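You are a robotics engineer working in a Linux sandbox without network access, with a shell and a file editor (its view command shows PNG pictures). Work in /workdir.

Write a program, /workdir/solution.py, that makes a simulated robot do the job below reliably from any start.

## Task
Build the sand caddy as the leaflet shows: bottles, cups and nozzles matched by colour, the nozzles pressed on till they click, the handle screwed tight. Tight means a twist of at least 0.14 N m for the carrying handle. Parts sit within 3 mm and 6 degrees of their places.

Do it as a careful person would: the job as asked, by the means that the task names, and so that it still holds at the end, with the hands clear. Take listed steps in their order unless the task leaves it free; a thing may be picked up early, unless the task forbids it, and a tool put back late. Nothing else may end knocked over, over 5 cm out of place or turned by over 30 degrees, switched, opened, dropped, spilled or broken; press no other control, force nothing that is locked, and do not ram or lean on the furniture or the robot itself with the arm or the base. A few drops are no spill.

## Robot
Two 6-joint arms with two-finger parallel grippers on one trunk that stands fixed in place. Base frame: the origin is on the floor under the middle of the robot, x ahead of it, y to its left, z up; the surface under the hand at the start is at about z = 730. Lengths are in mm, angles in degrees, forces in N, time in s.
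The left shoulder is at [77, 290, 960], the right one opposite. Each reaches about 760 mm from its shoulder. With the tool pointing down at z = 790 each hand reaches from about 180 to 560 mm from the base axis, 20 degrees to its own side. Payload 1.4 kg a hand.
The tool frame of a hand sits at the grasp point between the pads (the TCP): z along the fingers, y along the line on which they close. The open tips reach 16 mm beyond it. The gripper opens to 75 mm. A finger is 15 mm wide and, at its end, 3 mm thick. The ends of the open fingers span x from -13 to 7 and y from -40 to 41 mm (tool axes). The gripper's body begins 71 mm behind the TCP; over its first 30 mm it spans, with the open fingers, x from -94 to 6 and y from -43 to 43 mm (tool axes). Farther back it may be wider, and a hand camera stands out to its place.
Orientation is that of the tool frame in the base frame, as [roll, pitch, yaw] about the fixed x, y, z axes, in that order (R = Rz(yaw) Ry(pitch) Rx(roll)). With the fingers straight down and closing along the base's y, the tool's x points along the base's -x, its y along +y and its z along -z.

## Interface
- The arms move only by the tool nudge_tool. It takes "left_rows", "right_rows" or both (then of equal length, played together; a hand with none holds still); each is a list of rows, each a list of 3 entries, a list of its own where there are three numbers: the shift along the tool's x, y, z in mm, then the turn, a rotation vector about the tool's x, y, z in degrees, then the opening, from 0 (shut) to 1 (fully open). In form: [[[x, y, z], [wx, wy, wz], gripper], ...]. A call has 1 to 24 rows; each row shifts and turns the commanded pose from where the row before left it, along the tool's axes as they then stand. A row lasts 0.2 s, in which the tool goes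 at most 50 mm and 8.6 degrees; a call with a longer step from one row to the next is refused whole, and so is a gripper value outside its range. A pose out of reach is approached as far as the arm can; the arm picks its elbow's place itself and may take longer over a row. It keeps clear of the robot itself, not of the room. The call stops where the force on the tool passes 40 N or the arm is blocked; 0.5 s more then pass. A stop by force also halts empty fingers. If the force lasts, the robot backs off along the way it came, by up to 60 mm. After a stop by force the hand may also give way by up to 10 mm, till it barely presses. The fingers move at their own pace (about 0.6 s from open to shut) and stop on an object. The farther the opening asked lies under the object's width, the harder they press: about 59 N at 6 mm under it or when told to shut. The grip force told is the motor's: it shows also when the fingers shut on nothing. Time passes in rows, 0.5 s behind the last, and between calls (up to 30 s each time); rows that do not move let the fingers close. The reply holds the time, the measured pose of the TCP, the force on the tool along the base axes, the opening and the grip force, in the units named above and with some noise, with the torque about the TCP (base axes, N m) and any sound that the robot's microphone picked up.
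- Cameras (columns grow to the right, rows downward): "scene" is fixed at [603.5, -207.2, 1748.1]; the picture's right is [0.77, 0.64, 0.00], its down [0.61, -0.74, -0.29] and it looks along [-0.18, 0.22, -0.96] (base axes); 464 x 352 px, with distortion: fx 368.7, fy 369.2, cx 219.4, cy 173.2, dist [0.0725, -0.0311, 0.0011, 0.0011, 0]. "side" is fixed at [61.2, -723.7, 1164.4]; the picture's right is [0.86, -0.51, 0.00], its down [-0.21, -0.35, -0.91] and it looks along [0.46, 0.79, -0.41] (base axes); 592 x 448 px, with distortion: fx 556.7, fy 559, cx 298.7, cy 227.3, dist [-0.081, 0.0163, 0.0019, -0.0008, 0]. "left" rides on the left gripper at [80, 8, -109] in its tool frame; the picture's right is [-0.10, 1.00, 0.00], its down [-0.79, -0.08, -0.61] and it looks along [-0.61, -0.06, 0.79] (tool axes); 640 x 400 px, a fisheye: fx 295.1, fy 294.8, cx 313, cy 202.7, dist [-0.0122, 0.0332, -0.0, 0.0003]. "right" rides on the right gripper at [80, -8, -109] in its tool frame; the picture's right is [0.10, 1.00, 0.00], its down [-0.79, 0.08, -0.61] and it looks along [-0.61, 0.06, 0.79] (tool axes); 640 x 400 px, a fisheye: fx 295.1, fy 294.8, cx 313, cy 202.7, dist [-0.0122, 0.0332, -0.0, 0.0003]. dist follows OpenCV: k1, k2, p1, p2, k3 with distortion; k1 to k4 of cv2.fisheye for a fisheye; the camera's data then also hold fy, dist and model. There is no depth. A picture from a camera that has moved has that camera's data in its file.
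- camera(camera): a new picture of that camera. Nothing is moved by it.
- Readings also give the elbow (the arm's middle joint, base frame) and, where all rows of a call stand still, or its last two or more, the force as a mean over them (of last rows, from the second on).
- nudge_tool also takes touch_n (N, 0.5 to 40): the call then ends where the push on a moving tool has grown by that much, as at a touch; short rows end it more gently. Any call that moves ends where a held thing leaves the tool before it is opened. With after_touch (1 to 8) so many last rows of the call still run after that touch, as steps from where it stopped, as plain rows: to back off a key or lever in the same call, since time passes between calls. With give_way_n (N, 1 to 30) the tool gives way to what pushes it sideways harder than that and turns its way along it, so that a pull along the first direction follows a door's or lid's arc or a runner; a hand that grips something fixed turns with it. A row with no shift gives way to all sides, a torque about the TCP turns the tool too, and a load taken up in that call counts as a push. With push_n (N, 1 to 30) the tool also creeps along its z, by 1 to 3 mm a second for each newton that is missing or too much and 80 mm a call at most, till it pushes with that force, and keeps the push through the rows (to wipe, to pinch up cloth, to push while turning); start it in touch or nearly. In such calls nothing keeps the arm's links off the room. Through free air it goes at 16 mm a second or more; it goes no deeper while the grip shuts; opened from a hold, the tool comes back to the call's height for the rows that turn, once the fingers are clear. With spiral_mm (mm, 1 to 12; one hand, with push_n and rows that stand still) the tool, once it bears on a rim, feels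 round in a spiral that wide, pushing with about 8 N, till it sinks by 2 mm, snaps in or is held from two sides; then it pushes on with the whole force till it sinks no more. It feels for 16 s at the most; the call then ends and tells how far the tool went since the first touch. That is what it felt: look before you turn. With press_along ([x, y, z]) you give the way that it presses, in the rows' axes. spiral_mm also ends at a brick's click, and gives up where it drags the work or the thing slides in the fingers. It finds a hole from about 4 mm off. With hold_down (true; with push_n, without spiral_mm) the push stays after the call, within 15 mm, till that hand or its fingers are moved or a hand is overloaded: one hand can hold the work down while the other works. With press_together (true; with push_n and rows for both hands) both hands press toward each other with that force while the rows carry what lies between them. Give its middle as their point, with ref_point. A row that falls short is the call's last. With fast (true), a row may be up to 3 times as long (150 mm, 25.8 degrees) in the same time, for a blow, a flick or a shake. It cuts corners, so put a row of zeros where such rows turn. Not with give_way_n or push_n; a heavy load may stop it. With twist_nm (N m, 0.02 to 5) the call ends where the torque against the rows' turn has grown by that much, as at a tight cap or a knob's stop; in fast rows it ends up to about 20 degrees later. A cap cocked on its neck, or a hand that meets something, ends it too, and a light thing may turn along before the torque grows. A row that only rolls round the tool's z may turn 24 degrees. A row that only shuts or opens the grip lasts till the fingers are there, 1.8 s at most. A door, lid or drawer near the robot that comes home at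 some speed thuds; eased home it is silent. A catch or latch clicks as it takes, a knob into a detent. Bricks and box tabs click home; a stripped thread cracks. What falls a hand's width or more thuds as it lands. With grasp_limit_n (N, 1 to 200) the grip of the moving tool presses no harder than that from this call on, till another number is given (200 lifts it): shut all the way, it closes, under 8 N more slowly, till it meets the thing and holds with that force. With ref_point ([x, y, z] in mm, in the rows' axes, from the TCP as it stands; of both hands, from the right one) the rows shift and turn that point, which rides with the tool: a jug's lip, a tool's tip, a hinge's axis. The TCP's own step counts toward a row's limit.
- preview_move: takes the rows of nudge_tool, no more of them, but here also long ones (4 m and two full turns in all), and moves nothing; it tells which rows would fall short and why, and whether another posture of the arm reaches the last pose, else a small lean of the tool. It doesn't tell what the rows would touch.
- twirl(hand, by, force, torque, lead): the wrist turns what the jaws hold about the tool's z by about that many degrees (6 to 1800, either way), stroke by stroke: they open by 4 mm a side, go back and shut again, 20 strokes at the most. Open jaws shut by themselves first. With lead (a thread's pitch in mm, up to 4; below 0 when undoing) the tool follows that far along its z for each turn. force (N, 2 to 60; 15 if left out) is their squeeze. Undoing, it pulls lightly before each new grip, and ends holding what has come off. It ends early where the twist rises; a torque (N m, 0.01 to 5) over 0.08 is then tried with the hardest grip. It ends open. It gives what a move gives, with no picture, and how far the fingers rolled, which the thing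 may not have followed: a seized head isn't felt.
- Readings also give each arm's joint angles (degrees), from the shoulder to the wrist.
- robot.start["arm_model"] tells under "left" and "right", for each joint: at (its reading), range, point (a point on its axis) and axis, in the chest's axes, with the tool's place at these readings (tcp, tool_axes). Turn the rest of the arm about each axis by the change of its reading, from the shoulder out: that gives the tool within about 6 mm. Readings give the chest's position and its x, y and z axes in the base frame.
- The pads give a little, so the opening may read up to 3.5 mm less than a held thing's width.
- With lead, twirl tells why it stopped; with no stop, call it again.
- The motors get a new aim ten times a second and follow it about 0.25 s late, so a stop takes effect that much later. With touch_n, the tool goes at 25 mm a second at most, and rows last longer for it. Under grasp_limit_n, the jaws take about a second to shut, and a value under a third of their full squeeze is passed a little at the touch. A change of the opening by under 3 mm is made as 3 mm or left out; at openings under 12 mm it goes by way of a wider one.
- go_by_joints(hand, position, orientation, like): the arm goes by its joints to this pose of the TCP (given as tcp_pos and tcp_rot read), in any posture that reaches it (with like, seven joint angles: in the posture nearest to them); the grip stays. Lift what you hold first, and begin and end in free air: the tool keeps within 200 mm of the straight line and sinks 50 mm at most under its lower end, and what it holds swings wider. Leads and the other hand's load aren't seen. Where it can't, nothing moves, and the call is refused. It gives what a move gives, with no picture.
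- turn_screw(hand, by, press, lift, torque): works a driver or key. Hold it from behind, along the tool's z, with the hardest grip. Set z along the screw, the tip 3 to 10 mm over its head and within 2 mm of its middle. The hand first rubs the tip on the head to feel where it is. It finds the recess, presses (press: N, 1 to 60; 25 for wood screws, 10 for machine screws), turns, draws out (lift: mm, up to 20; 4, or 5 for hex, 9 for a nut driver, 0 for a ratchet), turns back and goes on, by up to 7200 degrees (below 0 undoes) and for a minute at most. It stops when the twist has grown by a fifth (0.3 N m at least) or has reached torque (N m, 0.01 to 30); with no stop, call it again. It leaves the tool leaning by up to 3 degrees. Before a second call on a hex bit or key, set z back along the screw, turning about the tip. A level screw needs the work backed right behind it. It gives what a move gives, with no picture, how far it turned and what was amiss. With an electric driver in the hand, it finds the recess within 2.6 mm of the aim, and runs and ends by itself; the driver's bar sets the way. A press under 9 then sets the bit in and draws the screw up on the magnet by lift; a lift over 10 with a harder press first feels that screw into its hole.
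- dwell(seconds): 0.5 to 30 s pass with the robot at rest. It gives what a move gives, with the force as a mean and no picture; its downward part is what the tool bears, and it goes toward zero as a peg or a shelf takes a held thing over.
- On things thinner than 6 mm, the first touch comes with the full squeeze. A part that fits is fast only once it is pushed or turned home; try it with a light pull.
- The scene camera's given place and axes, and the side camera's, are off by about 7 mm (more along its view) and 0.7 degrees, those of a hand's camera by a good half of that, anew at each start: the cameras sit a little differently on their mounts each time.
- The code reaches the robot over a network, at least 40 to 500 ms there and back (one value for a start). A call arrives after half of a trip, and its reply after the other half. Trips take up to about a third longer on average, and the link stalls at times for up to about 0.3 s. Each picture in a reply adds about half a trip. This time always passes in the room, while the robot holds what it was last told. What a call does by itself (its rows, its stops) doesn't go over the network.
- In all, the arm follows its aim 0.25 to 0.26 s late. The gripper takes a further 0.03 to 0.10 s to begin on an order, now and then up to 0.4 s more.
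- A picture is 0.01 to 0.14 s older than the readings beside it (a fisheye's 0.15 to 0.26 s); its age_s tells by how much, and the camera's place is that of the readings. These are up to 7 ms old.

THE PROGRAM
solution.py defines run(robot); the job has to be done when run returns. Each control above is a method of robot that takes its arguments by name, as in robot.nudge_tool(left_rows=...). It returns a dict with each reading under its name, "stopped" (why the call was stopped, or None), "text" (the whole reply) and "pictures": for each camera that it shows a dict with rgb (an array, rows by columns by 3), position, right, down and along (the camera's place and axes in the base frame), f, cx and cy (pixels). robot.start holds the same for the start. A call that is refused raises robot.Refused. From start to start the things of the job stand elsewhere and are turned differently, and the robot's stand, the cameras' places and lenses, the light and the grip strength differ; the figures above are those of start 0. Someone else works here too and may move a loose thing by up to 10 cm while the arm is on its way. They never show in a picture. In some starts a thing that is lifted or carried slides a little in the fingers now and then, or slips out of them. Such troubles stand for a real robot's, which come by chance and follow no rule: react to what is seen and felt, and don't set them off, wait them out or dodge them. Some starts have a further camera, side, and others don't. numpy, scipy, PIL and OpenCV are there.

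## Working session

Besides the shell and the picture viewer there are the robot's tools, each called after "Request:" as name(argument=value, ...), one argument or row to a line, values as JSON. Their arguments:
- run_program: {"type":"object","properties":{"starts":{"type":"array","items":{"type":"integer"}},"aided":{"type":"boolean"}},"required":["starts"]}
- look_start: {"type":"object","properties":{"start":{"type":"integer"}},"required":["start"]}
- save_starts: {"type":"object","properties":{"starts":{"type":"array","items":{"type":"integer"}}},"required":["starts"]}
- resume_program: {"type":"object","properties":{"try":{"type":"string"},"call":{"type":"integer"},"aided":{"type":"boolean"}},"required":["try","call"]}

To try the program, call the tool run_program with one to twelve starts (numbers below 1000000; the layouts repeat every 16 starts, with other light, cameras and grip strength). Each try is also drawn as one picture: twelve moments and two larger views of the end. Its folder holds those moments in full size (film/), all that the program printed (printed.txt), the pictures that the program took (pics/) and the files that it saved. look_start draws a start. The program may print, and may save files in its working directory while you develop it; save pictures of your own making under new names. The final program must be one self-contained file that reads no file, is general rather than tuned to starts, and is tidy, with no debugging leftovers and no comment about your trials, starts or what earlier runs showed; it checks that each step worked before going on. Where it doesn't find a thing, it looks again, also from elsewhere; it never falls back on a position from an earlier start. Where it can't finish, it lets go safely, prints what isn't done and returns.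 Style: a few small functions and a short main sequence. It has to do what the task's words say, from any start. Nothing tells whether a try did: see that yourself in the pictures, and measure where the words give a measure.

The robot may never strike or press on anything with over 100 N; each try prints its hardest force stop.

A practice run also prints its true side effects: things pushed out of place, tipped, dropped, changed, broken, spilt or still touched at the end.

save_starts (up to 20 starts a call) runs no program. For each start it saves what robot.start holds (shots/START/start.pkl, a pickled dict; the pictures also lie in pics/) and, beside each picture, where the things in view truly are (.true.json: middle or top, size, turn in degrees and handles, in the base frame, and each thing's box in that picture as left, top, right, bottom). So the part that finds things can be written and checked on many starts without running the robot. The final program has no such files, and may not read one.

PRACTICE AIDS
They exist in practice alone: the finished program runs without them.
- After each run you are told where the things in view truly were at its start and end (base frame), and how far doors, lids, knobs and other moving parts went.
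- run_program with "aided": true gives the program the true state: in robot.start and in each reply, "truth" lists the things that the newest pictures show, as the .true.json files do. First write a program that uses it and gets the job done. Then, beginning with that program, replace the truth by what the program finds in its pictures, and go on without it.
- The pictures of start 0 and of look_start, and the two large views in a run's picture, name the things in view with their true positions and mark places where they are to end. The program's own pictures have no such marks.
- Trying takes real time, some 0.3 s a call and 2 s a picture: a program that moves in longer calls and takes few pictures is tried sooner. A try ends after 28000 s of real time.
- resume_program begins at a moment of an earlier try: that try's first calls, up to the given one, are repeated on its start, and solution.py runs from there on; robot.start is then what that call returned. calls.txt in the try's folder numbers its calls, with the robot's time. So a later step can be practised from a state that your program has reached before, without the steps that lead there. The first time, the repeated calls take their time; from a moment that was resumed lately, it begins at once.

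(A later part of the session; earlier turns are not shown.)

```bash
cd /workdir && cat src/a_geometry.py src/d_scene.py
```

```text
"""Build the sand caddy: bottles into their cups, nozzles onto the bottles, the handle onto the stud.

Every part is a turned shape whose outline is fitted to the hand cameras' pictures. The same fits
calibrate the arms, whose true poses differ from their readings. Lengths are in mm, angles in degrees.
"""
from contextlib import suppress

import cv2
import numpy as np
from numpy.linalg import inv, norm
from scipy.ndimage import gaussian_filter1d
from scipy.spatial.transform import Rotation

COLOURS = ["red", "yellow", "green", "blue", "purple"]  # the cups, anticlockwise
TABLE = 730.0
CUP_RING, CUP_FLOOR, CUP_RIM = 56.0, 14.0, 31.4
STUD_TOP, COLLAR_TOP, COLLAR_WIDTH, THREAD = 34.0, 20.0, 22.0, 4.0
SHOULDER, BOTTLE_TOP, HANDLE_TOP = 68.2, 77.0, 157.0
UP = np.array([0.0, 0.0, 1.0])


class Failure(Exception):
    """A step that could not be done."""


# ---------------------------------------------------------------- rigid motions

def pose(turn=(0, 0, 0), at=(0, 0, 0)):
    """A 4x4 pose from a rotation (vector or matrix) and a place."""
    turn = np.asarray(turn, float)
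    result = np.eye(4)
    result[:3, :3] = turn if turn.ndim == 2 else cv2.Rodrigues(np.radians(turn))[0]
    result[:3, 3] = at
    return result


def step(change):
    """The pose of a shift and a rotation vector, given as six numbers."""
    return pose(change[3:], change[:3])


def change(motion):
    """The six numbers of a pose: the reverse of step."""
    return np.r_[motion[:3, 3], Rotation.from_matrix(motion[:3, :3]).as_rotvec(degrees=True)]


def apply(motion, points):
    return np.asarray(points, float) @ motion[:3, :3].T + motion[:3, 3]


def shifted(start, by):
    return pose(at=by) @ start


def between(start, goal, part):
    return start @ step(change(inv(start) @ goal) * part)


def lean_of(upright):
    """How far a pose's z axis is from the vertical."""
    return np.degrees(np.arccos(np.clip(upright[2, 2], -1, 1)))


def pointing(heading, tilt, at=(0, 0, 0)):
    """A tool pose whose fingers point down, tilted forward along the heading."""
    return pose((0, 0, heading), at) @ pose((0, 180 - tilt, 0))


def heading_of(tool):
    return np.degrees(np.arctan2(-tool[0, 1], tool[1, 1]))


def block(low, high, spacing=16):
    """A grid of points that fills a box."""
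    axes = [np.linspace(a, b, int((b - a) / spacing) + 2) for a, b in zip(low, high)]
    return np.stack(np.meshgrid(*axes), -1).reshape(-1, 3)


# ---------------------------------------------------------------- the parts

class Lathe:
    """A turned surface, from profile points (radius, height, paint of the face that starts there)."""

    def __init__(self, *profile):
        self.points = np.array([point[:2] for point in profile], float)
        self.paints = np.array([point[2] for point in profile[:-1]], "U12")
        self.start, self.run = self.points[:-1], np.diff(self.points, axis=0)
        self.run[self.run[:, 1] == 0, 1] = 0.01
        self.middle = UP * (self.points[:, 1].min() + self.points[:, 1].max()) / 2
        self.reach = norm(self.points - self.middle[1:], axis=1).max()

    def hit(self, eye, rays):
        """For each ray, the distance (in ray lengths) to the surface and the paint there."""
        slope = np.where(np.abs(rays[:, 2:]) < 1e-6, 1e-6, rays[:, 2:])
        near, span = (self.start[:, 1] - eye[2]) / slope, self.run[:, 1] / slope
        p, q = eye[:2] + near[..., None] * rays[:, None, :2], span[..., None] * rays[:, None, :2]
        a = (q * q).sum(2) - self.run[:, 0] ** 2
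        b = (p * q).sum(2) - self.start[:, 0] * self.run[:, 0]
        c = (p * p).sum(2) - self.start[:, 0] ** 2
        with np.errstate(all="ignore"):
            root = np.sqrt(b * b - a * c)
            along = np.stack([(root - b) / a, (-root - b) / a])
            depth = near + along * span
            depth = np.where((along >= 0) & (along <= 1) & (depth > 0), depth, np.inf).min(0)
        return depth.min(1), self.paints[depth.argmin(1)]

    def lines(self, eye, spacing):
        """Points and tangents on every line that may show as an edge from the eye."""
        points, tangents = [], []
        facing = np.arctan2(eye[1], eye[0])
        for radius, height in self.points[self.points[:, 0] > 0]:
            angle = facing + np.linspace(0, 2 * np.pi, int(2 * np.pi * radius / spacing) + 4, endpoint=False)
            points.append(np.c_[radius * np.cos(angle), radius * np.sin(angle), np.full(len(angle), height)])
            tangents.append(np.c_[-np.sin(angle), np.cos(angle), 0 * angle])
        for (radius, height), (widen, rise) in zip(self.start, self.run):
            count = int(abs(rise) / spacing * norm(eye[:2]) / norm(eye - UP * height))
            cosine = (radius + widen / rise * (eye[2] - height)) / (norm(eye[:2]) + 1e-9)
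            if count and abs(cosine) < 1:
                for angle in facing + np.arccos(cosine) * np.array([-1, 1]):
                    out = np.array([np.cos(angle), np.sin(angle), 0])
                    line = widen * out + rise * UP
                    points.append(radius * out + height * UP + np.outer((np.arange(count) + 0.5) / count, line))
                    tangents.append(np.tile(line / norm(line), (count, 1)))
        return np.vstack(points), np.vstack(tangents)


class Thing:
    """A part of the caddy. Its place is relative to its carrier: a hand, another part or (None) the room."""

    def __init__(self, kind, colour, surfaces, lying=None):
        self.kind, self.surfaces, self.profile = kind, surfaces, surfaces[0][0].points
        self.colour, self.name = colour, f"{colour} {kind}" if colour in COLOURS else kind
        self.paint = f"{colour} sand" if kind == "bottle" else colour
        self.radius, self.height = self.profile.max(0)
        self.width = COLLAR_WIDTH if kind == "foot" else 2 * self.radius  # where the fingers take it
        self.lying, self.upset = lying, False  # its lean when it lies, and whether it may have fallen over
        self.carrier, self.place, self.berth = None, None, None  # a berth is a point on the table where it is worked on
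        self.base, self.home, self.entry = None, None, None  # what it goes on, its place there, how deep it goes on

    @property
    def pose(self):
        return self.place if self.carrier is None else self.carrier.pose @ self.place

    @property
    def middle(self):
        return apply(self.pose, UP * self.height / 2)

    @property
    def seat(self):
        return (self.base.pose @ self.home)[:3, 3]

    def put(self, where, carrier=None):
        self.carrier, self.place = carrier, where if carrier is None else inv(carrier.pose) @ where

    def stances(self, headings):
        """The leans and headings in which it has to be looked for."""
        return [(0, 0)] + [(self.lying, heading) for heading in headings if self.upset]

    def resting(self, point, lean=0, heading=0, floor=TABLE + 3):
        """Its pose when it touches the floor with its middle over a point, leaning along a heading."""
        turn = pose((0, 0, heading)) @ pose((0, lean, 0))
        lowest = (self.profile @ [-abs(turn[2, 0]), turn[2, 2]]).min()
        return shifted(turn, (*(point[:2] - turn[:2, 2] * self.height / 2), floor - lowest))


def cup_place(colour):
    """The middle of a cup's floor on the foot."""
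    angle = np.radians(72 * COLOURS.index(colour))
    return pose(at=(CUP_RING * np.cos(angle), CUP_RING * np.sin(angle), CUP_FLOOR))


def make_foot():
    rim = CUP_RIM - CUP_FLOOR
    cups = [(Lathe((21.05, 0, c), (21.05, rim, c), (17.75, rim, c), (17.75, 0, c)), cup_place(c)) for c in COLOURS]
    disc = Lathe((85, 0, "plain"), (85, CUP_FLOOR, "plain"), (11, CUP_FLOOR, "plain"), (11, COLLAR_TOP, "plain"),
                 (4, COLLAR_TOP, "plain"), (4, STUD_TOP, "plain"), (0, STUD_TOP, ""))
    return Thing("foot", None, [(disc, pose()), *cups])


def make_bottle(c):
    sand = f"{c} sand"
    shape = Lathe((0, 0, sand), (15.5, 0, sand), (16.4, 1, sand), (16.4, 59.6, "white"), (17, 63, "white"), (13, SHOULDER, "white"),
                  (9, SHOULDER, "white"), (9, 75, "white"), (7, BOTTLE_TOP, "white"), (0, BOTTLE_TOP, ""))
    return Thing("bottle", c, [(shape, pose())], 90)


def make_nozzle(c):
    shape = Lathe((0, 0, c), (12.3, 0, c), (12.3, 11.7, c), (11, 13.2, c), (5.95, 13.2, c), (2.1, 31, c), (0, 31, ""))
    return Thing("nozzle", c, [(shape, pose())], 90)


def make_handle():
    shape = Lathe((0, 0, "plain"), (11, 0, "plain"), (11, 14, "plain"), (10.5, 14, "wood"), (7.4, 29, "wood"), (7.4, 121, "wood"),
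                  (11, 129, "wood"), (17, 133, "wood"), (17, 152, "wood"), (12, HANDLE_TOP, "wood"), (0, HANDLE_TOP, ""))
    return Thing("handle", "wood", [(shape, pose())], 87.4)


def make_parts():
    """The foot, and the parts that go on it in the leaflet's order."""
    foot, handle = make_foot(), make_handle()
    bottles, nozzles = [make_bottle(c) for c in COLOURS[::-1]], [make_nozzle(c) for c in COLOURS[::-1]]
    for bottle, nozzle in zip(bottles, nozzles):
        bottle.base, bottle.home, bottle.entry = foot, cup_place(bottle.colour), CUP_RIM - CUP_FLOOR
        nozzle.base, nozzle.home, nozzle.entry = bottle, pose(at=UP * SHOULDER), BOTTLE_TOP - SHOULDER
    handle.base, handle.home, handle.entry = foot, pose(at=UP * COLLAR_TOP), STUD_TOP - COLLAR_TOP
    return foot, bottles, nozzles, handle


# ---------------------------------------------------------------- seeing where things are

# how far a thing may be from where it is thought to be: shifts and turns (a carried thing's in its own axes)
STILL = (0, 0, 0, 0, 0, 0)
RESTING, LYING = (2, 2, 0.5, 0, 0, 0), (2, 2, 1, 1, 1, 4)
ROUGH, LYING_ROUGH = (12, 12, 2, 0, 0, 0), (12, 12, 2, 3, 3, 20)
FOOT_RESTING, FOOT_ROUGH = (1.5, 1.5, 0, 0, 0, 1), (12, 12, 0, 0, 0, 8)
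SEATED, HELD, SLID = (0.8, 0.8, 0, 0, 0, 0), (2, 0.5, 1, 1, 2, 0), (5, 1, 5, 2, 8, 0)
# what counts as seen: the least number of border points, and the share of them that has to lie on edges
SEEN = {"foot": (100, 0.55), "bottle": (55, 0.42), "nozzle": (25, 0.6), "handle": (70, 0.55)}
NEAR, FAR = (6, 4, 2.5, 2), (16, 11, 7, 4, 2.5, 2)  # how many pixels an edge is sought from its border, round by round
NEAR_EDGE = 170  # where the table begins


class Sighting:
    """One picture fitted with the arm's errors and the places of some things ({thing: spread}) as unknowns.

    The first of these things is the one sought; with a guess, the fit takes it from that place.
    """

    def __init__(self, arm, picture, loose, reaches=NEAR, guess=None):
        self.arm, self.sought = arm, next(iter(loose))
        self.loose = {thing: np.flatnonzero(spread) for thing, spread in loose.items()}
        self.before = {thing: thing.place for thing in arm.things if thing.place is not None}
        if guess is not None:
            self.before[self.sought] = guess
        spreads = np.concatenate([np.array(spread, float)[self.loose[thing]] for thing, spread in loose.items()])
        mean = np.r_[arm.errors, 0 * spreads]
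        covariance = np.diag(np.r_[0 * arm.errors, spreads ** 2])
        covariance[:len(arm.errors), :len(arm.errors)] = arm.doubt
        mean[PASSING] = covariance[PASSING] = covariance[:, PASSING] = 0
        covariance[PASSING, PASSING] = np.diag(ERROR_SPREAD[PASSING] ** 2)

        def borders(x):
            scene = dict(zip(self.before, self.in_camera(x, self.before)))
            return [outline(picture, scene, thing) for thing in loose]

        self.x, self.covariance, counts = fit(picture, borders, lambda x: self.in_camera(x, loose), mean, covariance, reaches)
        self.match = {thing: matched / max(shown, SEEN[thing.kind][0]) for thing, (shown, matched) in zip(loose, counts)}
        if guess is not None and self.sought.kind == "bottle" and self.sought.carrier is None:
            self.match[self.sought] *= sand_colour(picture, *self.in_camera(self.x, [self.sought])) == self.sought.colour
        self.score, self.support = self.match[self.sought], counts[0][1]

    def places(self, x):
        places, first = dict(self.before), len(self.arm.errors)
        for thing, free in self.loose.items():
            move = np.zeros(6)
            move[free] = x[first:first + len(free)]
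            middle = places[thing] @ pose(at=UP * thing.height / 2)
            axes = middle if thing.carrier else pose(at=middle[:3, 3])
            places[thing], first = axes @ step(move) @ inv(axes) @ places[thing], first + len(free)
        return places

    def in_camera(self, x, things):
        hand, places = self.arm.true(self.arm.links, x[:len(self.arm.errors)]), self.places(x)

        def where(thing):
            if not isinstance(thing, Thing):
                return hand if thing is self.arm else pose() if thing is None else thing.pose
            return where(thing.carrier) @ places[thing]

        back = inv(hand @ self.arm.mount)
        return [back @ where(thing) for thing in things]

    def sees(self, thing):
        return self.match[thing] > SEEN[thing.kind][1]

    def accept(self):
        """Take over the fit if it shows the thing sought. Tells whether it does."""
        if self.sees(self.sought):
            count, places = len(self.arm.errors), self.places(self.x)
            for thing in self.loose:
                thing.place = places[thing]
            self.arm.errors, self.arm.doubt = self.x[:count], self.covariance[:count, :count]
        return self.sees(self.sought)


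def best_of(sightings):
    return max(sightings, key=lambda sighting: sighting.score)


def look(arm, loose, reaches=NEAR):
    return Sighting(arm, arm.picture(), loose, reaches).accept()


def on_plane(arm, picture, pixel, height):
    """Where a pixel's ray meets a level plane; None if that is not on the table's reachable part."""
    camera = arm.pose @ arm.mount
    ray = camera[:3, :3] @ picture.ray(pixel)
    if ray[2] > -0.1:
        return None
    point = camera[:3, 3] + ray * (height - camera[2, 3]) / ray[2]
    return point if NEAR_EDGE < point[0] < 680 else None


def guess_foot(arm, picture, height):
    """The foot's pose from the ring of coloured patches at a height above the table, or None."""
    spots = {colour: [point[:2] for point in (on_plane(arm, picture, middle, TABLE + height) for middle, _ in picture.blobs(colour)[:8])
                      if point is not None] for colour in COLOURS}
    cups = {colour: complex(*cup_place(colour)[:2, 3]) for colour in COLOURS}
    spots = [(cups[colour], complex(*spot)) for colour in COLOURS for spot in spots[colour]]
    best = []
    for cup_a, spot_a in spots:
        for cup_b, spot_b in spots:
            if cup_a != cup_b and abs(abs(spot_b - spot_a) / abs(cup_b - cup_a) - 1) < 0.2:
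                turn = (spot_b - spot_a) / (cup_b - cup_a)
                agree = [(cup, spot) for cup, spot in spots if abs(spot_a + (cup - cup_a) * turn - spot) < 17]
                best = max(best, agree, key=lambda pairs: len({cup for cup, _ in pairs}))
    if len({cup for cup, _ in best}) < 4:
        return None
    cups, spots = np.array(best).T
    turn = np.angle(np.vdot(cups - cups.mean(), spots - spots.mean()))
    middle = spots.mean() - cups.mean() * np.exp(1j * turn)
    return pose((0, 0, np.degrees(turn)), (middle.real, middle.imag, TABLE))


def far_limit(lean):
    """How far ahead the hands can take a thing that stands, or one that lies."""
    return 570 if lean else 610


def colour_patches(arm, picture, thing):
    """Poses in which a thing may stand or, if it is upset, lie: judged by the patches of its colour."""
    poses = []
    for middle, _ in picture.blobs(thing.paint)[:8]:
        for lean, heading in thing.stances(range(0, 360, 30)):
            point = on_plane(arm, picture, middle, TABLE + (thing.radius if lean else 0.4 * thing.height))
            if point is not None and point[0] < far_limit(lean) and norm(point - arm.pose[:3, 3]) < 400:
                rest = thing.resting(point, lean, heading)
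                poses.append(shifted(rest, rest[:3, 2] * [1, 1, 0] * thing.height / 6))  # its colour is near its bottom
    return poses


def shaft_edges(arm, picture, handle):
    """Poses in which the handle may stand or, if it is upset, lie: judged by the contrast along both its sides."""
    back, heights, found = inv(arm.pose @ arm.mount), np.linspace(20, 145, 10)[:, None], []
    radii = np.interp(heights, handle.profile[:, 1], handle.profile[:, 0])
    grid = block((NEAR_EDGE, -300, 0), (far_limit(0), 300, 0), 4)[::2] + arm.pose[:3, 3] * [0, 1, 0]
    for lean, heading in handle.stances(range(0, 360, 7)):
        rest, points = handle.resting(np.zeros(2), lean, heading), grid[grid[:, 0] < far_limit(lean)]
        middles = apply(back, points[:, None] + apply(rest, heights * UP)).astype(np.float32)
        across = np.cross(middles, (back @ rest)[:3, 2].astype(np.float32))
        across /= norm(across, axis=2, keepdims=True)
        score = 1
        for side in (-1, 1):
            inner, outer = (picture.pixels(middles + np.float32(side * (radii + by)) * across) for by in (-3, 3))
            shown = picture.sample(inner, picture.clear) & picture.sample(outer, picture.clear)
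            inner, outer = picture.sample(inner), picture.sample(outer)
            score = score * (np.minimum(norm(inner - outer, axis=2), 30) * likeness(inner, "wood") * shown).mean(1)
        for _ in range(3):
            found.append((score.max(), shifted(rest, points[score.argmax()])))
            score = score * (norm(points - points[score.argmax()], axis=1) > 25)
    return [guess for _, guess in found[:3] + sorted(found[3:], key=lambda pair: -pair[0])[:10]]


def lies(place):
    return lean_of(place) > 45


def spot(arm, picture, thing, thorough=False):
    """Place a loose thing by a picture: where it was, or else anywhere. Tells whether it shows.

    A lying thing can have a standing one's outline, so a thorough look weighs all poses, the known one favoured.
    """
    sightings = []
    if thing.place is not None:
        sightings.append(Sighting(arm, picture, {thing: LYING if lies(thing.place) else RESTING}, FAR))
        if sightings[0].sees(thing):
            sightings[0].score += 0.1
            if not thorough or sightings[0].score > 1:
                return sightings[0].accept()
    others = [other for other in arm.things if other is not thing and other.place is not None]
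    guesses = [guess for guess in (shaft_edges if thing.kind == "handle" else colour_patches)(arm, picture, thing)
               if all(norm((other.middle - apply(guess, UP * thing.height / 2))[:2]) > other.radius for other in others)]
    if thing.upset and thing.base in others:
        guesses.append(thing.base.pose @ thing.home)
    sightings += [Sighting(arm, picture, {thing: LYING_ROUGH if lies(guess) else ROUGH}, FAR, guess) for guess in guesses]
    return bool(sightings) and best_of(sightings).accept()


def survey(arm, wanted):
    """Place the wanted things, and the other loose parts in view, by a new picture. Returns the ones that show."""
    picture, back = arm.picture(), inv(arm.pose @ arm.mount)
    loose = [thing for thing in arm.things if thing.base and thing.carrier is None]
    in_view = [thing for thing in loose if thing.place is not None and thing not in wanted
               and picture.shows(picture.pixels(apply(back, [thing.middle])))[0] and norm(apply(back, thing.middle)) < 400]
    return [thing for thing in [*wanted, *in_view] if spot(arm, picture, thing, thing.upset and thing in wanted)]
```

```bash
cd /workdir && cat src/b_vision.py; cat dev.py full.py chaos.py check.py
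```

```text
# ---------------------------------------------------------------- pictures

# paint: its direction in the plane of log(red / green) and log(blue / green), the tolerance, the least strength
PAINTS = {"red": (0, 22, 0.3), "yellow": (-82, 11, 0.5), "green": (-140, 29, 0.25), "blue": (120, 24, 0.22),
          "purple": (62, 24, 0.25), "wood": (-57, 18, 0.25), "red sand": (-3, 22, 0.2), "yellow sand": (-79, 12, 0.3),
          "green sand": (-138, 26, 0.16), "blue sand": (107, 24, 0.13), "purple sand": (58, 20, 0.15)}
# a finger's outline in tool axes (y counts from its pad): down the outer side, round the tip, up the pad's far edge
FINGER = np.array([[8.39, 22.18, -54.76], [8.0, 8.73, -21.36], [7.75, 6.21, -14.6], [7.26, 2.62, 7.92], [7.6, 1.26, 12.3],
                   [4.9, 0, 15.02], [-5.29, 0, 15.23], [-17.5, 0, 1.72], [-32.47, 0, -22.28], [-49.64, 0, -47.31]])


def chroma(rgb):
    logs = np.log(np.maximum(rgb, 0) + 6)
    return logs[..., 0] - logs[..., 1], logs[..., 2] - logs[..., 1]


def likeness(rgb, paint):
    """How much colours look like a paint, from 0 to 1."""
    red, blue = chroma(rgb)
    hue, tolerance, strength = PAINTS[paint]
    off = (np.degrees(np.arctan2(blue, red)) - hue + 180) % 360 - 180
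    return np.clip(2 - 1.2 * np.abs(off) / tolerance, 0, 1) * np.clip(2 * np.hypot(red, blue) / strength - 1, 0, 1)


def bounds(inner, outer, paint):
    """How much the colours on the two sides of an edge look like the border of a paint, from 0 to 1."""
    inside, outside = (red + 1j * blue for red, blue in (chroma(inner), chroma(outer)))
    if paint == "finger":
        return np.clip((105 - inner.max(2)) / 25, 0, 1) * (outer.sum(2) > 1.2 * inner.sum(2))
    if paint == "wood":
        return likeness(inner, paint)
    if paint == "white":
        return np.clip(2.5 - abs(inside) / 0.07, 0, 1) * np.clip(0.5 + abs(outside) / 0.3, 0, 1)
    if paint.endswith("sand"):  # a bottle's glossy wall takes on some of the colour behind it
        hue, _, strength = PAINTS[paint]
        pure = 2.4 * strength * np.exp(1j * np.radians(hue))
        share = (inside - outside) * np.conj(pure - outside) / (abs(pure - outside) + 0.05) / abs(pure)
        tinted = np.clip(8 * (inside / pure).real, 0, 1) * np.clip(4 - 4 * (outside / pure).real, 0, 1)
        return tinted * np.clip(5 * share.real - 0.5, 0, 1) * np.clip(3 - abs(np.angle(share, deg=True)) / 15, 0, 1)
    as_strong = np.clip(2 * abs(outside) / (abs(inside) + 1e-6) - 0.6, 0, 1)
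    return likeness(inner, paint) * (1 - 0.9 * likeness(outer, paint) * as_strong)


def balanced(rgb):
    """The picture without its colour cast, judged by its grey things."""
    sample = cv2.GaussianBlur(rgb, (0, 0), 1.5)[::3, ::3].reshape(-1, 3)
    tints = np.stack(chroma(sample[(sample.max(1) > 30) & (sample.max(1) < 245)]), 1)
    cast = np.zeros(2)
    for window in (0.2, 0.14, 0.1, 0.07, 0.07):
        grey = tints[norm(tints - cast, axis=1) < window]
        cast = grey.mean(0) if len(grey) else cast
    return rgb / np.exp([cast[0], 0, cast[1]]).astype(np.float32)


class Picture:
    """A hand camera's picture. Points and rays are in the camera's frame."""

    def __init__(self, data):
        self.rgb = balanced(np.asarray(data["rgb"], np.float32))
        self.focal, self.centre = np.array([data["f"], data["fy"]]), np.array([data["cx"], data["cy"]])
        self.lens = np.array(data["dist"], float)
        self.clear = np.zeros(self.rgb.shape[:2], np.uint8)
        cv2.circle(self.clear, tuple(int(c) for c in self.centre), int(1.12 * self.focal[0]), 1, -1)
        self.clear[:4] = self.clear[-4:] = self.clear[:, :4] = self.clear[:, -4:] = 0

    def pixels(self, points):
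        out = np.maximum(norm(points[..., :2], axis=-1), 1e-9)
        angle = np.arctan2(out, points[..., 2])
        bent = angle * np.polyval([*self.lens[::-1], 1], angle * angle)
        return points[..., :2] * (bent / out)[..., None] * self.focal + self.centre

    def ray(self, pixel):
        flat = (np.asarray(pixel) - self.centre) / self.focal
        angles = np.linspace(0, 1.5, 300)
        angle = np.interp(norm(flat), angles * np.polyval([*self.lens[::-1], 1], angles ** 2), angles)
        return np.r_[flat / (norm(flat) + 1e-9) * np.sin(angle), np.cos(angle)]

    def sample(self, pixels, image=None):
        """The picture's (or another layer's) values at a grid of pixels."""
        pixels = pixels.astype(np.float32)
        return cv2.remap(self.rgb if image is None else image, pixels[..., 0], pixels[..., 1], cv2.INTER_LINEAR)

    def shows(self, pixels):
        return self.sample(pixels[None], self.clear)[0] > 0 if len(pixels) else np.zeros(0, bool)

    def hide_gripper(self, tool, opening):
        body = [[8, y, -60] for y in (-70, -35, 0, 35, 70)] + [[30, y, -110] for y in (70, 0, -70)]
        finger = np.vstack([[8, 32, -64], FINGER, [-85, 0, -62], [8, 0, -75]]) + [0, opening / 2, 0]
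        for corners in (np.array(body), finger, finger * [1, -1, 1]):
            shape = self.pixels(apply(tool, corners)).round().astype(np.int32)
            cv2.fillPoly(self.clear, [shape], 0)
            cv2.polylines(self.clear, [shape], True, 0, 5)

    def blobs(self, paint):
        """The middles and areas of the patches of a paint, largest first."""
        mask = (likeness(cv2.GaussianBlur(self.rgb, (0, 0), 1), paint) > 0.7).astype(np.uint8) & self.clear
        _, _, stats, middles = cv2.connectedComponentsWithStats(mask)
        found = sorted(zip(middles[1:], stats[1:, cv2.CC_STAT_AREA]), key=lambda blob: -blob[1])
        return [blob for blob in found if blob[1] >= 15]

    def edges(self, pixels, normals, paints, reach):
        """How far along each normal the edge of its paint lies, and how clear that edge is (0 to 1)."""
        offsets = np.arange(-round(reach) - 4, round(reach) + 4.01, 0.5)
        line = pixels[:, None] + offsets[:, None] * normals[:, None]
        across = normals[:, None, ::-1] * [1, -1]
        colours = sum(self.sample(line + side * across) for side in (-1, 0, 1)) / 3
        vivid = colours - 0.6 * colours.mean(2, keepdims=True)
        slope = 2 * norm(gaussian_filter1d(vivid, 1.6, axis=1, order=1, mode="nearest"), axis=2)
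        smooth = gaussian_filter1d(colours, 1.5, axis=1, mode="nearest")
        inner, outer = smooth[:, 4:-12], smooth[:, 13:-3]
        fitting = np.zeros(inner.shape[:2])
        for paint in set(paints):
            fitting[paints == paint] = bounds(inner[paints == paint], outer[paints == paint], paint)
        before, here, after, offsets = slope[:, 7:-9], slope[:, 8:-8], slope[:, 9:-7], offsets[8:-8]
        score = np.sqrt(here) * fitting * (here >= before) * (here > after) * (1 - 0.4 * (offsets / reach) ** 2)
        best = np.arange(len(score)), score.argmax(1)
        finer = 0.25 * (before - after)[best] / np.minimum((before - 2 * here + after)[best], -1e-6)
        found = (score[best] > 0) & (fitting[best] > 0.4) & (here[best] > 2.5)
        return np.where(found, offsets[best[1]] + finer, 0), found * np.clip(here[best] / 8, 0, 1)


def sand_colour(picture, bottle):
    """The colour of the sand in a bottle at a pose, allowing for the ground that its wall mirrors; None if hidden."""
    eye, tints = inv(bottle)[:3, 3], []
    for radius, heights, arc in ((16.4, (53, 55, 57), 0.8), (32, (0,), 1.8)):
        angles = np.arctan2(eye[1], eye[0]) + np.linspace(-arc, arc, 11)
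        pixels = picture.pixels(apply(bottle, [(radius * np.cos(a), radius * np.sin(a), z) for a in angles for z in heights]))
        if picture.shows(pixels).mean() < 0.4:
            return None
        tints.append(complex(*chroma(np.median(picture.sample(pixels[None])[0, picture.shows(pixels)], axis=0))))
    return max(COLOURS, key=lambda c: ((tints[0] - 0.4 * tints[1]) * np.exp(-1j * np.radians(PAINTS[f"{c} sand"][0]))).real)


def cast(scene, rays):
    """What rays from the camera meet in a scene {thing: pose}: its number in the scene, the paint and the depth."""
    who, paints, depths = np.full(len(rays), -1), np.full(len(rays), "", "U12"), np.full(len(rays), np.inf)
    for number, (thing, where) in enumerate(scene.items()):
        for lathe, offset in thing.surfaces:
            near = np.flatnonzero(norm(np.cross(rays, apply(where @ offset, lathe.middle)), axis=1)
                                  < lathe.reach * norm(rays, axis=1))
            if len(near):
                back = inv(where @ offset)
                depth, paint = lathe.hit(back[:3, 3], rays[near] @ back[:3, :3].T)
                first = depth < depths[near]
                who[near[first]], paints[near[first]], depths[near[first]] = number, paint[first], depth[first]
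    return who, paints, depths


def outline(picture, scene, thing):
    """The visible borders of a thing's paints: points (in its frame), their pixels' outward normals, the paints."""
    where, number = scene[thing], list(scene).index(thing)
    points, tangents = [], []
    for lathe, offset in thing.surfaces:
        if set(lathe.paints) != {"plain"}:
            on, along = lathe.lines(inv(where @ offset)[:3, 3], np.clip(norm(where[:3, 3]) / 110, 1.2, 4))
            points.append(apply(offset, on))
            tangents.append(along @ (where @ offset)[:3, :3].T)
    points, tangents = np.vstack(points), np.vstack(tangents)
    seen = apply(where, points)
    side = np.cross(seen, tangents)
    side /= norm(side, axis=1, keepdims=True) + 1e-9
    (who_a, paint_a, depth_a), (who_b, paint_b, depth_b) = cast(scene, seen - 0.03 * side), cast(scene, seen + 0.03 * side)
    own_a = (who_a == number) & (paint_a != "plain") & (np.abs(depth_a - 1) < 0.03)
    own_b = (who_b == number) & (paint_b != "plain") & (np.abs(depth_b - 1) < 0.03)
    own_a &= ~(own_b & (paint_a == "white"))
    pixels = picture.pixels(seen)
    normals = (picture.pixels(seen + 0.1 * tangents) - pixels)[:, ::-1] * [1, -1]
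    normals /= norm(normals, axis=1, keepdims=True) + 1e-12
    outward = ((picture.pixels(seen + 0.1 * side) - pixels) * normals).sum(1) * np.where(own_a, 1, -1)
    differ = paint_a.astype("U3") != paint_b.astype("U3")  # a cup and the sand of its colour look too much alike
    keep = differ & (own_a | own_b) & picture.shows(pixels)
    return points[keep], (normals * np.sign(outward)[:, None])[keep], np.where(own_a, paint_a, paint_b)[keep]


def fit(picture, borders, locate, mean, covariance, reaches):
    """Find the unknowns that lay borders on the picture's edges.

    borders(x) lists groups of (points, normals, paints); locate(x) gives each group's pose in the camera's frame.
    Returns the unknowns, their covariance and, for each group, how many points show and how many lie on an edge.
    """
    x, prior = mean.copy(), inv(covariance)
    for reach in reaches:
        groups = borders(x)
        normals, paints = np.vstack([group[1] for group in groups]), np.concatenate([group[2] for group in groups])
        if not len(paints):
            return mean, covariance, [(0, 0)] * len(groups)

        def pixels(at):
            return picture.pixels(np.vstack([apply(where, group[0]) for where, group in zip(locate(at), groups)]))

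        here = pixels(x)
        offsets, clarity = picture.edges(here, normals, paints, reach)
        slopes = np.array([((pixels(x + 0.01 * unit) - here) * normals).sum(1) / 0.01 for unit in np.eye(len(x))]).T
        move = np.zeros(len(x))
        for scale in reach * np.array([1, 0.5, 0.3, 0.3]):
            weights = clarity / (1 + ((slopes @ move - offsets) / scale) ** 2) ** 2 / (1.5 * scale) ** 2
            information = slopes.T @ (slopes * weights[:, None]) + prior
            move = np.linalg.solve(information, slopes.T @ (weights * offsets) + prior @ (mean - x))
        x = x + move
    on_edge = (clarity > 0) & (np.abs(slopes @ move - offsets) < 1.1)
    parts = np.split(on_edge, np.cumsum([len(group[0]) for group in groups])[:-1])
    return x, inv(information), [(len(part), int(part.sum())) for part in parts]


def find_mount(picture, mount, opening):
    """The camera's true pose in the tool's frame, from the fingers' outline in its picture."""
    ends = FINGER + [0, opening / 2, 0]
    points = np.linspace(ends[:-1], ends[1:], 15)[1::2].reshape(-1, 3)
    tangents = np.tile(np.diff(ends, axis=0), (7, 1))
    points, tangents = np.vstack([points, points * [1, -1, 1]]), np.vstack([tangents, tangents * [-1, 1, -1]])

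    def locate(x):
        return [inv(mount @ step(x))]

    def borders(x):
        seen, further = (picture.pixels(apply(locate(x)[0], points + part * tangents)) for part in (0, 0.01))
        normals = (further - seen)[:, ::-1] * [-1, 1]
        return [(points, normals / norm(normals, axis=1, keepdims=True), np.full(len(points), "finger"))]

    spread = np.diag(np.square([2, 2, 5, 0.3, 0.3, 0.3]))
    x, _, [(shown, matched)] = fit(picture, borders, locate, np.zeros(6), spread, (22, 16, 12, 8, 5, 3, 2, 2))
    return mount @ step(x), matched / shown


"""Development hooks: logs every call, keeps the truth, draws the fits."""
import numpy as np, pickle, cv2, os, time, core
from core import *
np.set_printoptions(precision=2,suppress=True,linewidth=220)
LOG=open('dev.txt','a',buffering=1)
def log(*a): print(*a,file=LOG)
class Spy:
    def __init__(s,robot): s.r=robot; s.start=robot.start; s.Refused=robot.Refused; s.truth={}; s.n=0; s.note(robot.start); s.t=robot.start.get('t',0); s.pic=None
    def note(s,r):
        for t in r.get('truth') or []: s.truth[t['name']]=t
    def __getattr__(s,name):
        def call(**kw):
            r=getattr(s.r,name)(**kw); s.note(r); s.n+=1; s.t=r.get('t',s.t)
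            if name=='camera': s.pic=r['pictures']; return r
            extra=[l for l in r['text'].split('\n') if not l.startswith(('t:','left_','right_','chest','left joints allow','right joints allow','stops so far','head pan'))]
            if (extra and extra!=['every row is in reach']) or r['stopped']: log('   !!',s.n,name,r['stopped'],extra)
            return r
        return call
    def true(s,thing):
        n={'foot':'caddy foot','handle':'carrying handle'}.get(thing.name,thing.name.replace('bottle','sand bottle')); t=s.truth.get(n)
        return t and (t['centre'],t['yaw'],t['tilt'],t['foot_top_z'])
_init=Sighting.__init__; count=[0]; DRAW=[True]
def init(self,arm,picture,loose,reaches=NEAR,guess=None):
    t0=time.process_time(); _init(self,arm,picture,loose,reaches,guess); self.picture=picture; self.dt=time.process_time()-t0
    if guess is None or self.sought.kind=='foot': report(self)
def report(self,tag='fit'):
    count[0]+=1; arm,picture,loose=self.arm,self.picture,self.loose; mv=self.x[27:]
    log(f'   {tag} {count[0]} call {getattr(arm.robot,"n",0)}',' '.join(f'{t.name}:{self.match[t]:.2f}' for t in loose),'moved',mv,'pass',self.x[PASSING][:3],f'{self.dt:.1f}s')
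    if DRAW[0]:
        im=cv2.resize(np.clip(picture.rgb,0,255).astype(np.uint8)[...,::-1],None,fx=2,fy=2,interpolation=cv2.INTER_CUBIC)
        scene=dict(zip(self.before,self.in_camera(self.x,self.before)))
        for t in loose:
            p,n,pa=outline(picture,scene,t)
            if not len(p): continue
            uv=picture.pixels(apply(scene[t],p)); off,w=picture.edges(uv,n,pa,2)
            for u,o,ww in zip(uv,off,w): cv2.circle(im,tuple(((u+.5)*2-.5).round().astype(int).tolist()),1,(255,255,255) if ww>0 and abs(o)<1.1 else (0,0,255),-1)
        os.makedirs('fit',exist_ok=True); cv2.imwrite(f'fit/{count[0]:03d}.jpg',im,[cv2.IMWRITE_JPEG_QUALITY,85])
Sighting.__init__=init
_best=core.best_of
def best_of(ss):
    ss=list(ss); b=_best(ss); report(b,f'best of {len(ss)} (lean {lean_of(b.places(b.x)[b.sought]):.0f})'); return b
core.best_of=best_of
def state(arm,tag=''):
    p=arm.pose; log(f'{tag} call {arm.robot.n} t={arm.robot.t} {arm.side} at',p[:3,3],'head',round(heading_of(p),1),'tilt',round(180-lean_of(p),1),'lead',arm.command-arm.motors,'F',arm.force,'T',arm.torque,'open',arm.opening,arm.squeeze)
_glide=Arm.glide
def glide(self,*goals,**kw):
    r=_glide(self,*goals,**kw); log('   glide call',self.robot.n,'t',self.robot.t,'to',goals[-1][:3,3],'miss',self.pose[:3,3]-goals[-1][:3,3],'dq',self.links-self.solve(goals[-1]),'lead',self.command-self.links,'trim',self.trim); return r
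Arm.glide=glide
_picture=Arm.picture
def picture(self):
    p=_picture(self); robot=self.robot; os.makedirs('obs',exist_ok=True); others=[self.other]
    for a in [self,*others]: a.robot=None
    pickle.dump((self,{**{k:v for k,v in robot.pic[self.side].items() if k!='rgb'},'jpg':cv2.imencode('.png',np.asarray(robot.pic[self.side]['rgb'])[...,::-1])[1]},dict(robot.truth)),open(f'obs/{robot.n:03d}.pkl','wb'))
    for a in [self,*others]: a.robot=robot
    return p
Arm.picture=picture
_lower=core.lower
def lower(arm,thing,heading,aim):
    r=_lower(arm,thing,heading,aim); ax=pose((0,0,heading))[:3,:3]
    log(f'LOWER {thing.name} call {arm.robot.n} aim',(aim-thing.seat)@ax,'at',(thing.pose[:3,3]-thing.seat)@ax,f'sunk {r:.2f} lean {lean_of(thing.pose):.1f} F',arm.force); return r
core.lower=lower
_lead=Arm.lead_for
def lead_for(arm,force,point):
    t=[t for t in arm.things if t.carrier is arm]
    if t and t[0].base: log(f'   push {force} call {arm.robot.n} now at',t[0].pose[:3,3]-t[0].seat,'F',arm.force,'T',arm.torque,'open',arm.opening)
    return _lead(arm,force,point)
Arm.lead_for=lead_for
_put_on=core.put_on; ARMS=[]
_arm_init=Arm.__init__
def arm_init(self,*a): _arm_init(self,*a); ARMS.append(self)
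Arm.__init__=arm_init
def put_on(arm,thing,foot):
    save(ARMS,'before_'+thing.name.replace(' ','_')); r=_put_on(arm,thing,foot); log('PLACED',thing.name,'call',arm.robot.n,'t',arm.robot.t,arm.robot.true(thing),'base',arm.robot.true(thing.base)); return r
core.put_on=put_on
_swing=core.swing
def swing(arm,point,turn):
    r=_swing(arm,point,turn); log('SWING',turn,'call',arm.robot.n,'miss',arm.pose[:3,3]-point,'F',arm.force,'T',arm.torque,'open',arm.opening,arm.squeeze); return r
core.swing=swing
_print=print
def cprint(*a): _print(*a); log('PRINT',*a)
core.print=cprint
def save(arms,tag):
    robot=arms[0].robot
    for a in arms: a.robot=None
    pickle.dump((robot.n,arms),open(f'{tag}.pkl','wb'))
    for a in arms: a.robot=robot
    log('SAVED',tag,'call',robot.n,'t',robot.t)
def load(robot,path):
    robot.n,arms=pickle.load(open('/workdir/runs/'+path+'.pkl','rb'))
    for a in arms: a.robot=robot; a.clicked=False; a.views_taken=getattr(a,'views_taken',0)
    ARMS[:]=arms
    f,B,N,H=make_parts(); arms[0].other,arms[1].other=arms[1],arms[0]
    for t,new in zip(arms[0].things,[f,*B,*N,H]):
        for k,v in vars(new).items():
            if k not in ('carrier','place','base') and (k!='upset' or k not in vars(t)): setattr(t,k,v)
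    return arms

def wrap(name):
    f=getattr(core,name)
    def g(arm,thing,*a):
        log(name.upper(),thing.name,'call',arm.robot.n,arm.side,'est',None if thing.place is None else (thing.middle,round(lean_of(thing.pose))),'true',arm.robot.true(thing))
        r=f(arm,thing,*a); log('  ',name,'->',r,'call',arm.robot.n,'est',None if thing.place is None else (thing.middle,round(lean_of(thing.pose))),'true',arm.robot.true(thing),'tool',round(heading_of(arm.pose)),round(180-lean_of(arm.pose))); return r
    setattr(core,name,g)
for name in ('pick_up','set_down','grip'): wrap(name)
from dev import *
def run(robot): core.run(Spy(robot))
"""The whole program, with drops injected into some carries."""
from dev import *
import dev
class Chaos(Spy):
    def __init__(s,robot,chance):
        super().__init__(robot); s.rng=np.random.default_rng(int(abs(robot.start['left_tcp_pos'][0])*10)+SEED[0]); s.fuse=None; s.held=None; s.chance=chance; s.drops=0
    def nudge_tool(s,**kw):
        side='left' if 'left_rows' in kw else 'right'; rows=kw[side+'_rows']; arm=[a for a in ARMS if a.side==side][0]; load=arm.load
        plain=Spy.__getattr__(s,'nudge_tool')
        if load is not None and load.kind!='foot' and rows[0][2]==0:
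            if load is not s.held:
                s.held=load; s.fuse=int(s.rng.integers(3,18)) if s.rng.random()<s.chance[load.kind] and s.drops<4 else None
            if s.fuse is not None:
                if s.fuse<len(rows):
                    k=s.fuse; s.fuse=None; s.drops+=1; w=(load.width+14)/75
                    new=rows[:k]+[[r[0],r[1],w] for r in rows[k:k+2]]+[[[0,0,0],[0,0,0],w]]*2+[[[0,0,0],[0,0,0],0]]*2
                    r=dict(plain(**{side+'_rows':new[:24]})); r['stopped']='slipped'; log('CHAOS dropped',load.name,'call',s.n,'from',load.pose[:3,3]); return r
                s.fuse-=len(rows)
        elif load is None and s.held is not None and s.held.carrier not in ARMS: s.held=None
        return plain(**kw)
SEED=[0]
def run(robot):
    core.run(Chaos(robot,{'bottle':0.25,'nozzle':0.25,'handle':0.5})); save(ARMS,'end')
"""Summarise dev logs of a run."""
import sys,glob,re,os
for d in sorted(glob.glob(f'runs/{sys.argv[1]}_*')):
    L=open(d+'/dev.txt').read().split('\n') if os.path.exists(d+'/dev.txt') else []
    print(d,'placed',sum(l.startswith('PLACED') for l in L),'lowers',sum(l.startswith('LOWER') for l in L),'picks',sum(l.startswith('PICK_UP') for l in L),'swings',sum(l.startswith('SWING') for l in L))
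    for l in L:
        if l.startswith('PRINT') and 'is built' not in l: print('    ',l[:150])
        if '!!' in l and not re.search(r"None \['(sound|heard|the microphone)",l) and 'preview_move' not in l and 'snap' not in l and 'click' not in l: print('    ',l[:170])
```

```bash
cd /workdir && ls runs | tail -14; grep -n -i -E "slip|PRINT|!!" runs/040_start7000/dev.txt | cut -c1-260 | head -20; echo; sed -n 112,126p runs/040_start7000/calls.txt | cut -c1-260; echo; grep -n -i -E "slip|PRINT|!!" runs/040_start7009/dev.txt | cut -c1-260 | head; sed -n 192,208p runs/040_start7009/calls.txt | cut -c1-260
```

```text
039_start222
039_start223
040_start1
040_start7000
040_start7001
040_start7002
040_start7003
040_start7004
040_start7005
040_start7006
040_start7007
040_start7008
040_start7009
040_start7010
72:PRINT Trying again: the purple bottle has slipped out of the fingers
203:PRINT Trying again: the purple bottle is nowhere to be seen
329:PRINT Trying again: the purple bottle is nowhere to be seen
456:PRINT Trying again: the purple bottle is nowhere to be seen
585:PRINT Trying again: the purple bottle is nowhere to be seen
717:PRINT Trying again: the purple bottle is nowhere to be seen
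718:PRINT Stopped: the purple bottle could not be put on. Not put on: purple bottle, blue bottle, green bottle, yellow bottle, red bottle, purple nozzle, blue nozzle, green nozzle, yellow nozzle, red nozzle, handle.

112 148.6 s preview_move
113 151.9 s nudge_tool
114 152.7 s nudge_tool
115 152.8 s camera
116 155.1 s nudge_tool
117 156.1 s nudge_tool
118 157.5 s nudge_tool
119 158.7 s nudge_tool
120 162.4 s nudge_tool
121 166.0 s nudge_tool
122 166.8 s nudge_tool
123 166.9 s camera
124 172.7 s nudge_tool
125 173.5 s nudge_tool
126 173.6 s camera

147:PRINT Trying again: the green bottle has slipped out of the fingers
234:PRINT Trying again: the green bottle is nowhere to be seen
319:PRINT Trying again: the green bottle is nowhere to be seen
406:PRINT Trying again: the green bottle is nowhere to be seen
492:PRINT Trying again: the green bottle is nowhere to be seen
578:PRINT Trying again: the green bottle is nowhere to be seen
579:PRINT Stopped: the green bottle could not be put on. Not put on: green bottle, yellow bottle, red bottle, purple nozzle, blue nozzle, green nozzle, yellow nozzle, red nozzle, handle.
192 268.4 s nudge_tool
193 269.6 s nudge_tool
194 270.7 s nudge_tool
195 272.0 s nudge_tool
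196 273.3 s nudge_tool
197 273.6 s preview_move
198 279.0 s nudge_tool
199 279.9 s nudge_tool
200 280.1 s camera
201 283.4 s nudge_tool
202 289.1 s nudge_tool
203 290.4 s nudge_tool
204 294.6 s nudge_tool
205 295.5 s nudge_tool
206 295.7 s camera
207 302.5 s nudge_tool
208 303.4 s nudge_tool
```

```bash
cd /workdir && grep -l -i -E "slip" runs/*/dev.txt | head -50; grep -h -i -E "slip" runs/0[3-4]*/dev.txt | cut -c1-200 | sed 's/[0-9]\+/N/g' | sort | uniq -c | sort -rn | head
```

```text
runs/030_start1/dev.txt
runs/030_start2/dev.txt
runs/032_start10/dev.txt
runs/032_start11/dev.txt
runs/032_start14/dev.txt
runs/032_start2/dev.txt
runs/032_start4/dev.txt
runs/032_start7/dev.txt
runs/034_start101/dev.txt
runs/036_start6/dev.txt
runs/036_start9/dev.txt
runs/040_start7000/dev.txt
runs/040_start7009/dev.txt
      9 PRINT Trying again: the red bottle has slipped out of the fingers
      4 PRINT Trying again: the yellow bottle has slipped out of the fingers
      4 PRINT Trying again: the purple bottle has slipped out of the fingers
      4 PRINT Trying again: the green nozzle has slipped out of the fingers
      3 PRINT Trying again: the blue bottle has slipped out of the fingers
      2 PRINT Trying again: the purple nozzle has slipped out of the fingers
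      2 PRINT Trying again: the handle has slipped out of the fingers
      2 PRINT Stopped: the foot has slipped out of the fingers. Not put on: purple bottle, blue bottle, green bottle, yellow bottle, red bottle, purple nozzle, blue nozzle, green nozzle, yellow nozzle, red no
      1 PRINT Trying again: the yellow nozzle has slipped out of the fingers
      1 PRINT Trying again: the green bottle has slipped out of the fingers
```

```bash
cd /workdir && sed -n 60,80p runs/040_start7000/dev.txt | cut -c1-260; echo; sed -n 136,152p runs/040_start7009/dev.txt | cut -c1-260; cat runs/040_start7000/printed.txt | tail -5; ls runs/040_start7000 runs/040_start7000/film
```

```text
   fit 30 call 111 green bottle:0.71 moved [ 0.8  -2.03 -0.07] pass [ 0.03  0.13 -0.05] 0.1s
   fit 31 call 111 red bottle:0.72 moved [ 1.35 -2.14  0.  ] pass [ 0.05  0.13 -0.  ] 0.1s
SAVED before_purple_bottle call 111 t 147.6
PICK_UP purple bottle call 111 left est (array([410.83, 266.97, 771.2 ]), 0) true ([404.0, 280.0, 772.0], -69.0, 0, [734.0, 811.0])
   glide call 113 t 151.9 to [410.83 266.97 841.7 ] miss [-1.56 -1.33 -1.6 ] dq [ 0.21  0.02  0.4  -0.25 -0.07 -0.01] lead [-0.59  0.78  0.25 -0.25 -0.38 -0.39] trim [ 0. -0. -0.  0.  0.  0.]
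   fit 32 call 115 purple bottle:0.61 moved [-2.16  0.6  -0.01] pass [-0.09 -0.02 -0.  ] 0.1s
   fit 33 call 115 blue bottle:0.79 moved [-1.24 -0.63  0.13] pass [-0.04  0.05  0.09] 0.1s
   fit 34 call 115 yellow bottle:0.80 moved [-0.16 -1.59 -0.12] pass [-0.    0.1  -0.08] 0.1s
GRIP purple bottle call 115 left est (array([408.67, 267.57, 771.19]), 0) true ([404.0, 280.0, 772.0], -69.0, 0, [734.0, 811.0])
   glide call 116 t 155.1 to [408.67 267.57 790.69] miss [-2.76  0.1  -1.33] dq [-0.05  0.13  0.25  0.17 -0.16 -0.11] lead [-0.45  0.67  0.4  -0.67 -0.03 -0.09] trim [ 0. -0. -0.  0.  0.  0.]
   glide call 117 t 156.1 to [408.67 267.57 790.69] miss [-0.77  0.39 -1.55] dq [-0.12  0.09  0.29 -0.34 -0.16 -0.11] lead [-0.27  0.33 -0.2  -0.29  0.24  0.1 ] trim [ 0. -0. -0.  0.  0.  0.]
   grip -> True call 118 est (array([408.74, 268.31, 771.19]), 0) true ([404.0, 279.0, 773.0], -69.0, 1, [734.0, 811.0]) tool -5 3
PRINT Trying again: the purple bottle has slipped out of the fingers
   glide call 120 t 162.4 to [300.   329.97 970.  ] miss [-1.01 -1.11 -1.87] dq [ 0.4  -0.02  0.45 -0.19  0.3   0.3 ] lead [-0.81 -0.78  0.2  -0.31 -0.76 -0.75] trim [ 0. -0. -0.  0.  0.  0.]
   glide call 121 t 166.0 to [251.55 130.   955.  ] miss [-0.27 -0.81 -2.64] dq [ 0.33  0.56  0.1  -0.2   0.21  0.14] lead [ 0.09  0.24  0.52 -0.29  0.31  0.32] trim [ 0. -0. -0.  0.  0.  0.]
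   best of 27 (lean 0) 35 call 123 purple bottle:0.29 moved [8.25 2.36 0.02] pass [ 0.01 -0.    0.  ] 0.1s
   glide call 124 t 172.7 to [351.55 360.   955.  ] miss [ 2.14 -0.92 -1.39] dq [ 0.13  0.48 -0.23 -0.21 -0.2   0.22] lead [-0.55  0.32 -0.42 -0.1  -0.33 -0.68] trim [ 0. -0. -0.  0.  0.  0.]
   best of 27 (lean 91) 36 call 126 purple bottle:0.28 moved [14.42  6.77  0.11  0.49 -0.84  0.93] pass [ 0.02 -0.01  0.  ] 0.1s
   fit 37 call 126 blue bottle:0.42 moved [-0.58  1.64  0.  ] pass [-0.02 -0.1   0.  ] 0.1s
   fit 38 call 126 yellow bottle:0.53 moved [-0.63  0.7  -0.02] pass [-0.03 -0.04 -0.01] 0.1s
   fit 39 call 126 red bottle:0.80 moved [-0.95  1.09 -0.15] pass [-0.05 -0.07 -0.09] 0.1s

   fit 43 call 190 red bottle:0.84 moved [ 0.73  0.87 -0.03] pass [ 0.02 -0.06 -0.02] 0.1s
GRIP green bottle call 190 left est (array([568.04, 249.2 , 771.37]), 0) true ([558.0, 261.0, 772.0], -87.0, 0, [734.0, 811.0])
   glide call 191 t 267.3 to [568.04 249.2  790.87] miss [-2.48 -0.59 -4.42] dq [ 0.12  0.42  0.23 -0.02  0.11  0.19] lead [-0.52  0.37  0.42 -0.48  0.24  0.1 ] trim [-0. -0. -0.  0. -0.  0.]
   glide call 192 t 268.4 to [568.04 249.2  790.87] miss [-1.63  0.66 -3.56] dq [-0.04  0.31  0.23 -0.12  0.11  0.19] lead [-0.46 -0.47 -0.12 -0.34  0.02 -0.22] trim [-0. -0. -0.  0. -0.  0.]
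   glide call 193 t 269.6 to [568.04 249.2  790.87] miss [ 2.06  0.92 -0.74] dq [-0.07  0.27 -0.33 -0.23  0.11 -0.23] lead [-0.34 -0.91  0.03  0.02 -0.17 -0.07] trim [-0.   -0.16 -0.12  0.06 -0.05 -0.09]
   glide call 194 t 270.7 to [568.04 249.2  790.87] miss [ 0.01  1.11 -1.14] dq [-0.07  0.2  -0.12  0.04  0.11 -0.23] lead [-0.19 -1.16  0.34  0.16 -0.34  0.28] trim [ 0.04 -0.28 -0.12  0.17 -0.1  -0.09]
   grip -> True call 195 est (array([568.07, 249.49, 771.37]), 0) true ([558.0, 261.0, 773.0], -87.0, 1, [734.0, 812.0]) tool -6 12
   glide call 196 t 273.3 to [566.82 249.66 815.1 ] miss [-1.63 -0.02 -3.89] dq [-0.01  0.88 -0.76  0.79 -0.08 -0.01] lead [-0.18 -1.98  0.04 -0.15  0.05  0.28] trim [ 0.06 -0.31 -0.09  0.14 -0.13  0.02]
   pick_up -> True call 196 est (array([566.14, 249.48, 792.47]), 1) true ([556.0, 261.0, 793.0], -87.0, 1, [754.0, 832.0]) tool -6 11
   glide call 198 t 279.0 to [281.18   0.23 886.23] miss [-3.69  1.5  -3.04] dq [ 0.33 -0.06  0.8  -0.27  0.01  0.35] lead [ 0.09 -0.74 -0.15 -0.23 -0.54 -0.81] trim [ 0. -0. -0.  0. -0.  0.]
   fit 44 call 200 green bottle:0.58 foot:0.94 moved [-1.43 -0.19  1.08 -0.68 -0.62  0.05 -0.09 -0.22] pass [ 0.11 -0.    0.5 ] 0.1s
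PRINT Trying again: the green bottle has slipped out of the fingers
   glide call 203 t 290.4 to [300.   330.08 970.  ] miss [-1.99  2.13  0.56] dq [-0.53 -0.16  0.    0.38  0.02 -0.36] lead [ 0.11 -0.64  0.65 -0.72  0.5   0.82] trim [ 0. -0. -0.  0. -0.  0.]
   glide call 204 t 294.6 to [441.55 130.   955.  ] miss [-1.26 -0.03 -4.82] dq [ 0.13  0.1   0.98 -0.63  0.15  0.07] lead [ 0.29 -0.18 -0.33  0.13  0.38  0.39] trim [ 0. -0. -0.  0. -0.  0.]
   best of 28 (lean 90) 45 call 206 green bottle:0.30 moved [  9.61 -12.75   0.12  -0.04  -0.06  -8.98] pass [0.01 0.02 0.  ] 0.1s
   fit 46 call 206 red bottle:0.40 moved [ 1.43 -3.14  0.04] pass [0.06 0.2  0.02] 0.1s
   best of 16 (lean 0) 47 call 206 red bottle:0.42 moved [-5.61 -9.28 -0.18] pass [-0.01  0.02 -0.01] 0.1s
Trying again: the purple bottle is nowhere to be seen
Trying again: the purple bottle is nowhere to be seen
Trying again: the purple bottle is nowhere to be seen
Trying again: the purple bottle is nowhere to be seen
Stopped: the purple bottle could not be put on. Not put on: purple bottle, blue bottle, green bottle, yellow bottle, red bottle, purple nozzle, blue nozzle, green nozzle, yellow nozzle, red nozzle, handle.
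runs/040_start7000:
before_purple_bottle.pkl
calls.txt
dev.txt
film
film.png
fit
obs
pics
printed.txt
solution.py

runs/040_start7000/film:
00_0s.png
01_42s.png
02_64s.png
03_101s.png
04_155s.png
05_206s.png
06_296s.png
07_374s.png
08_525s.png
09_735s.png
10_823s.png
11_949s.png
```

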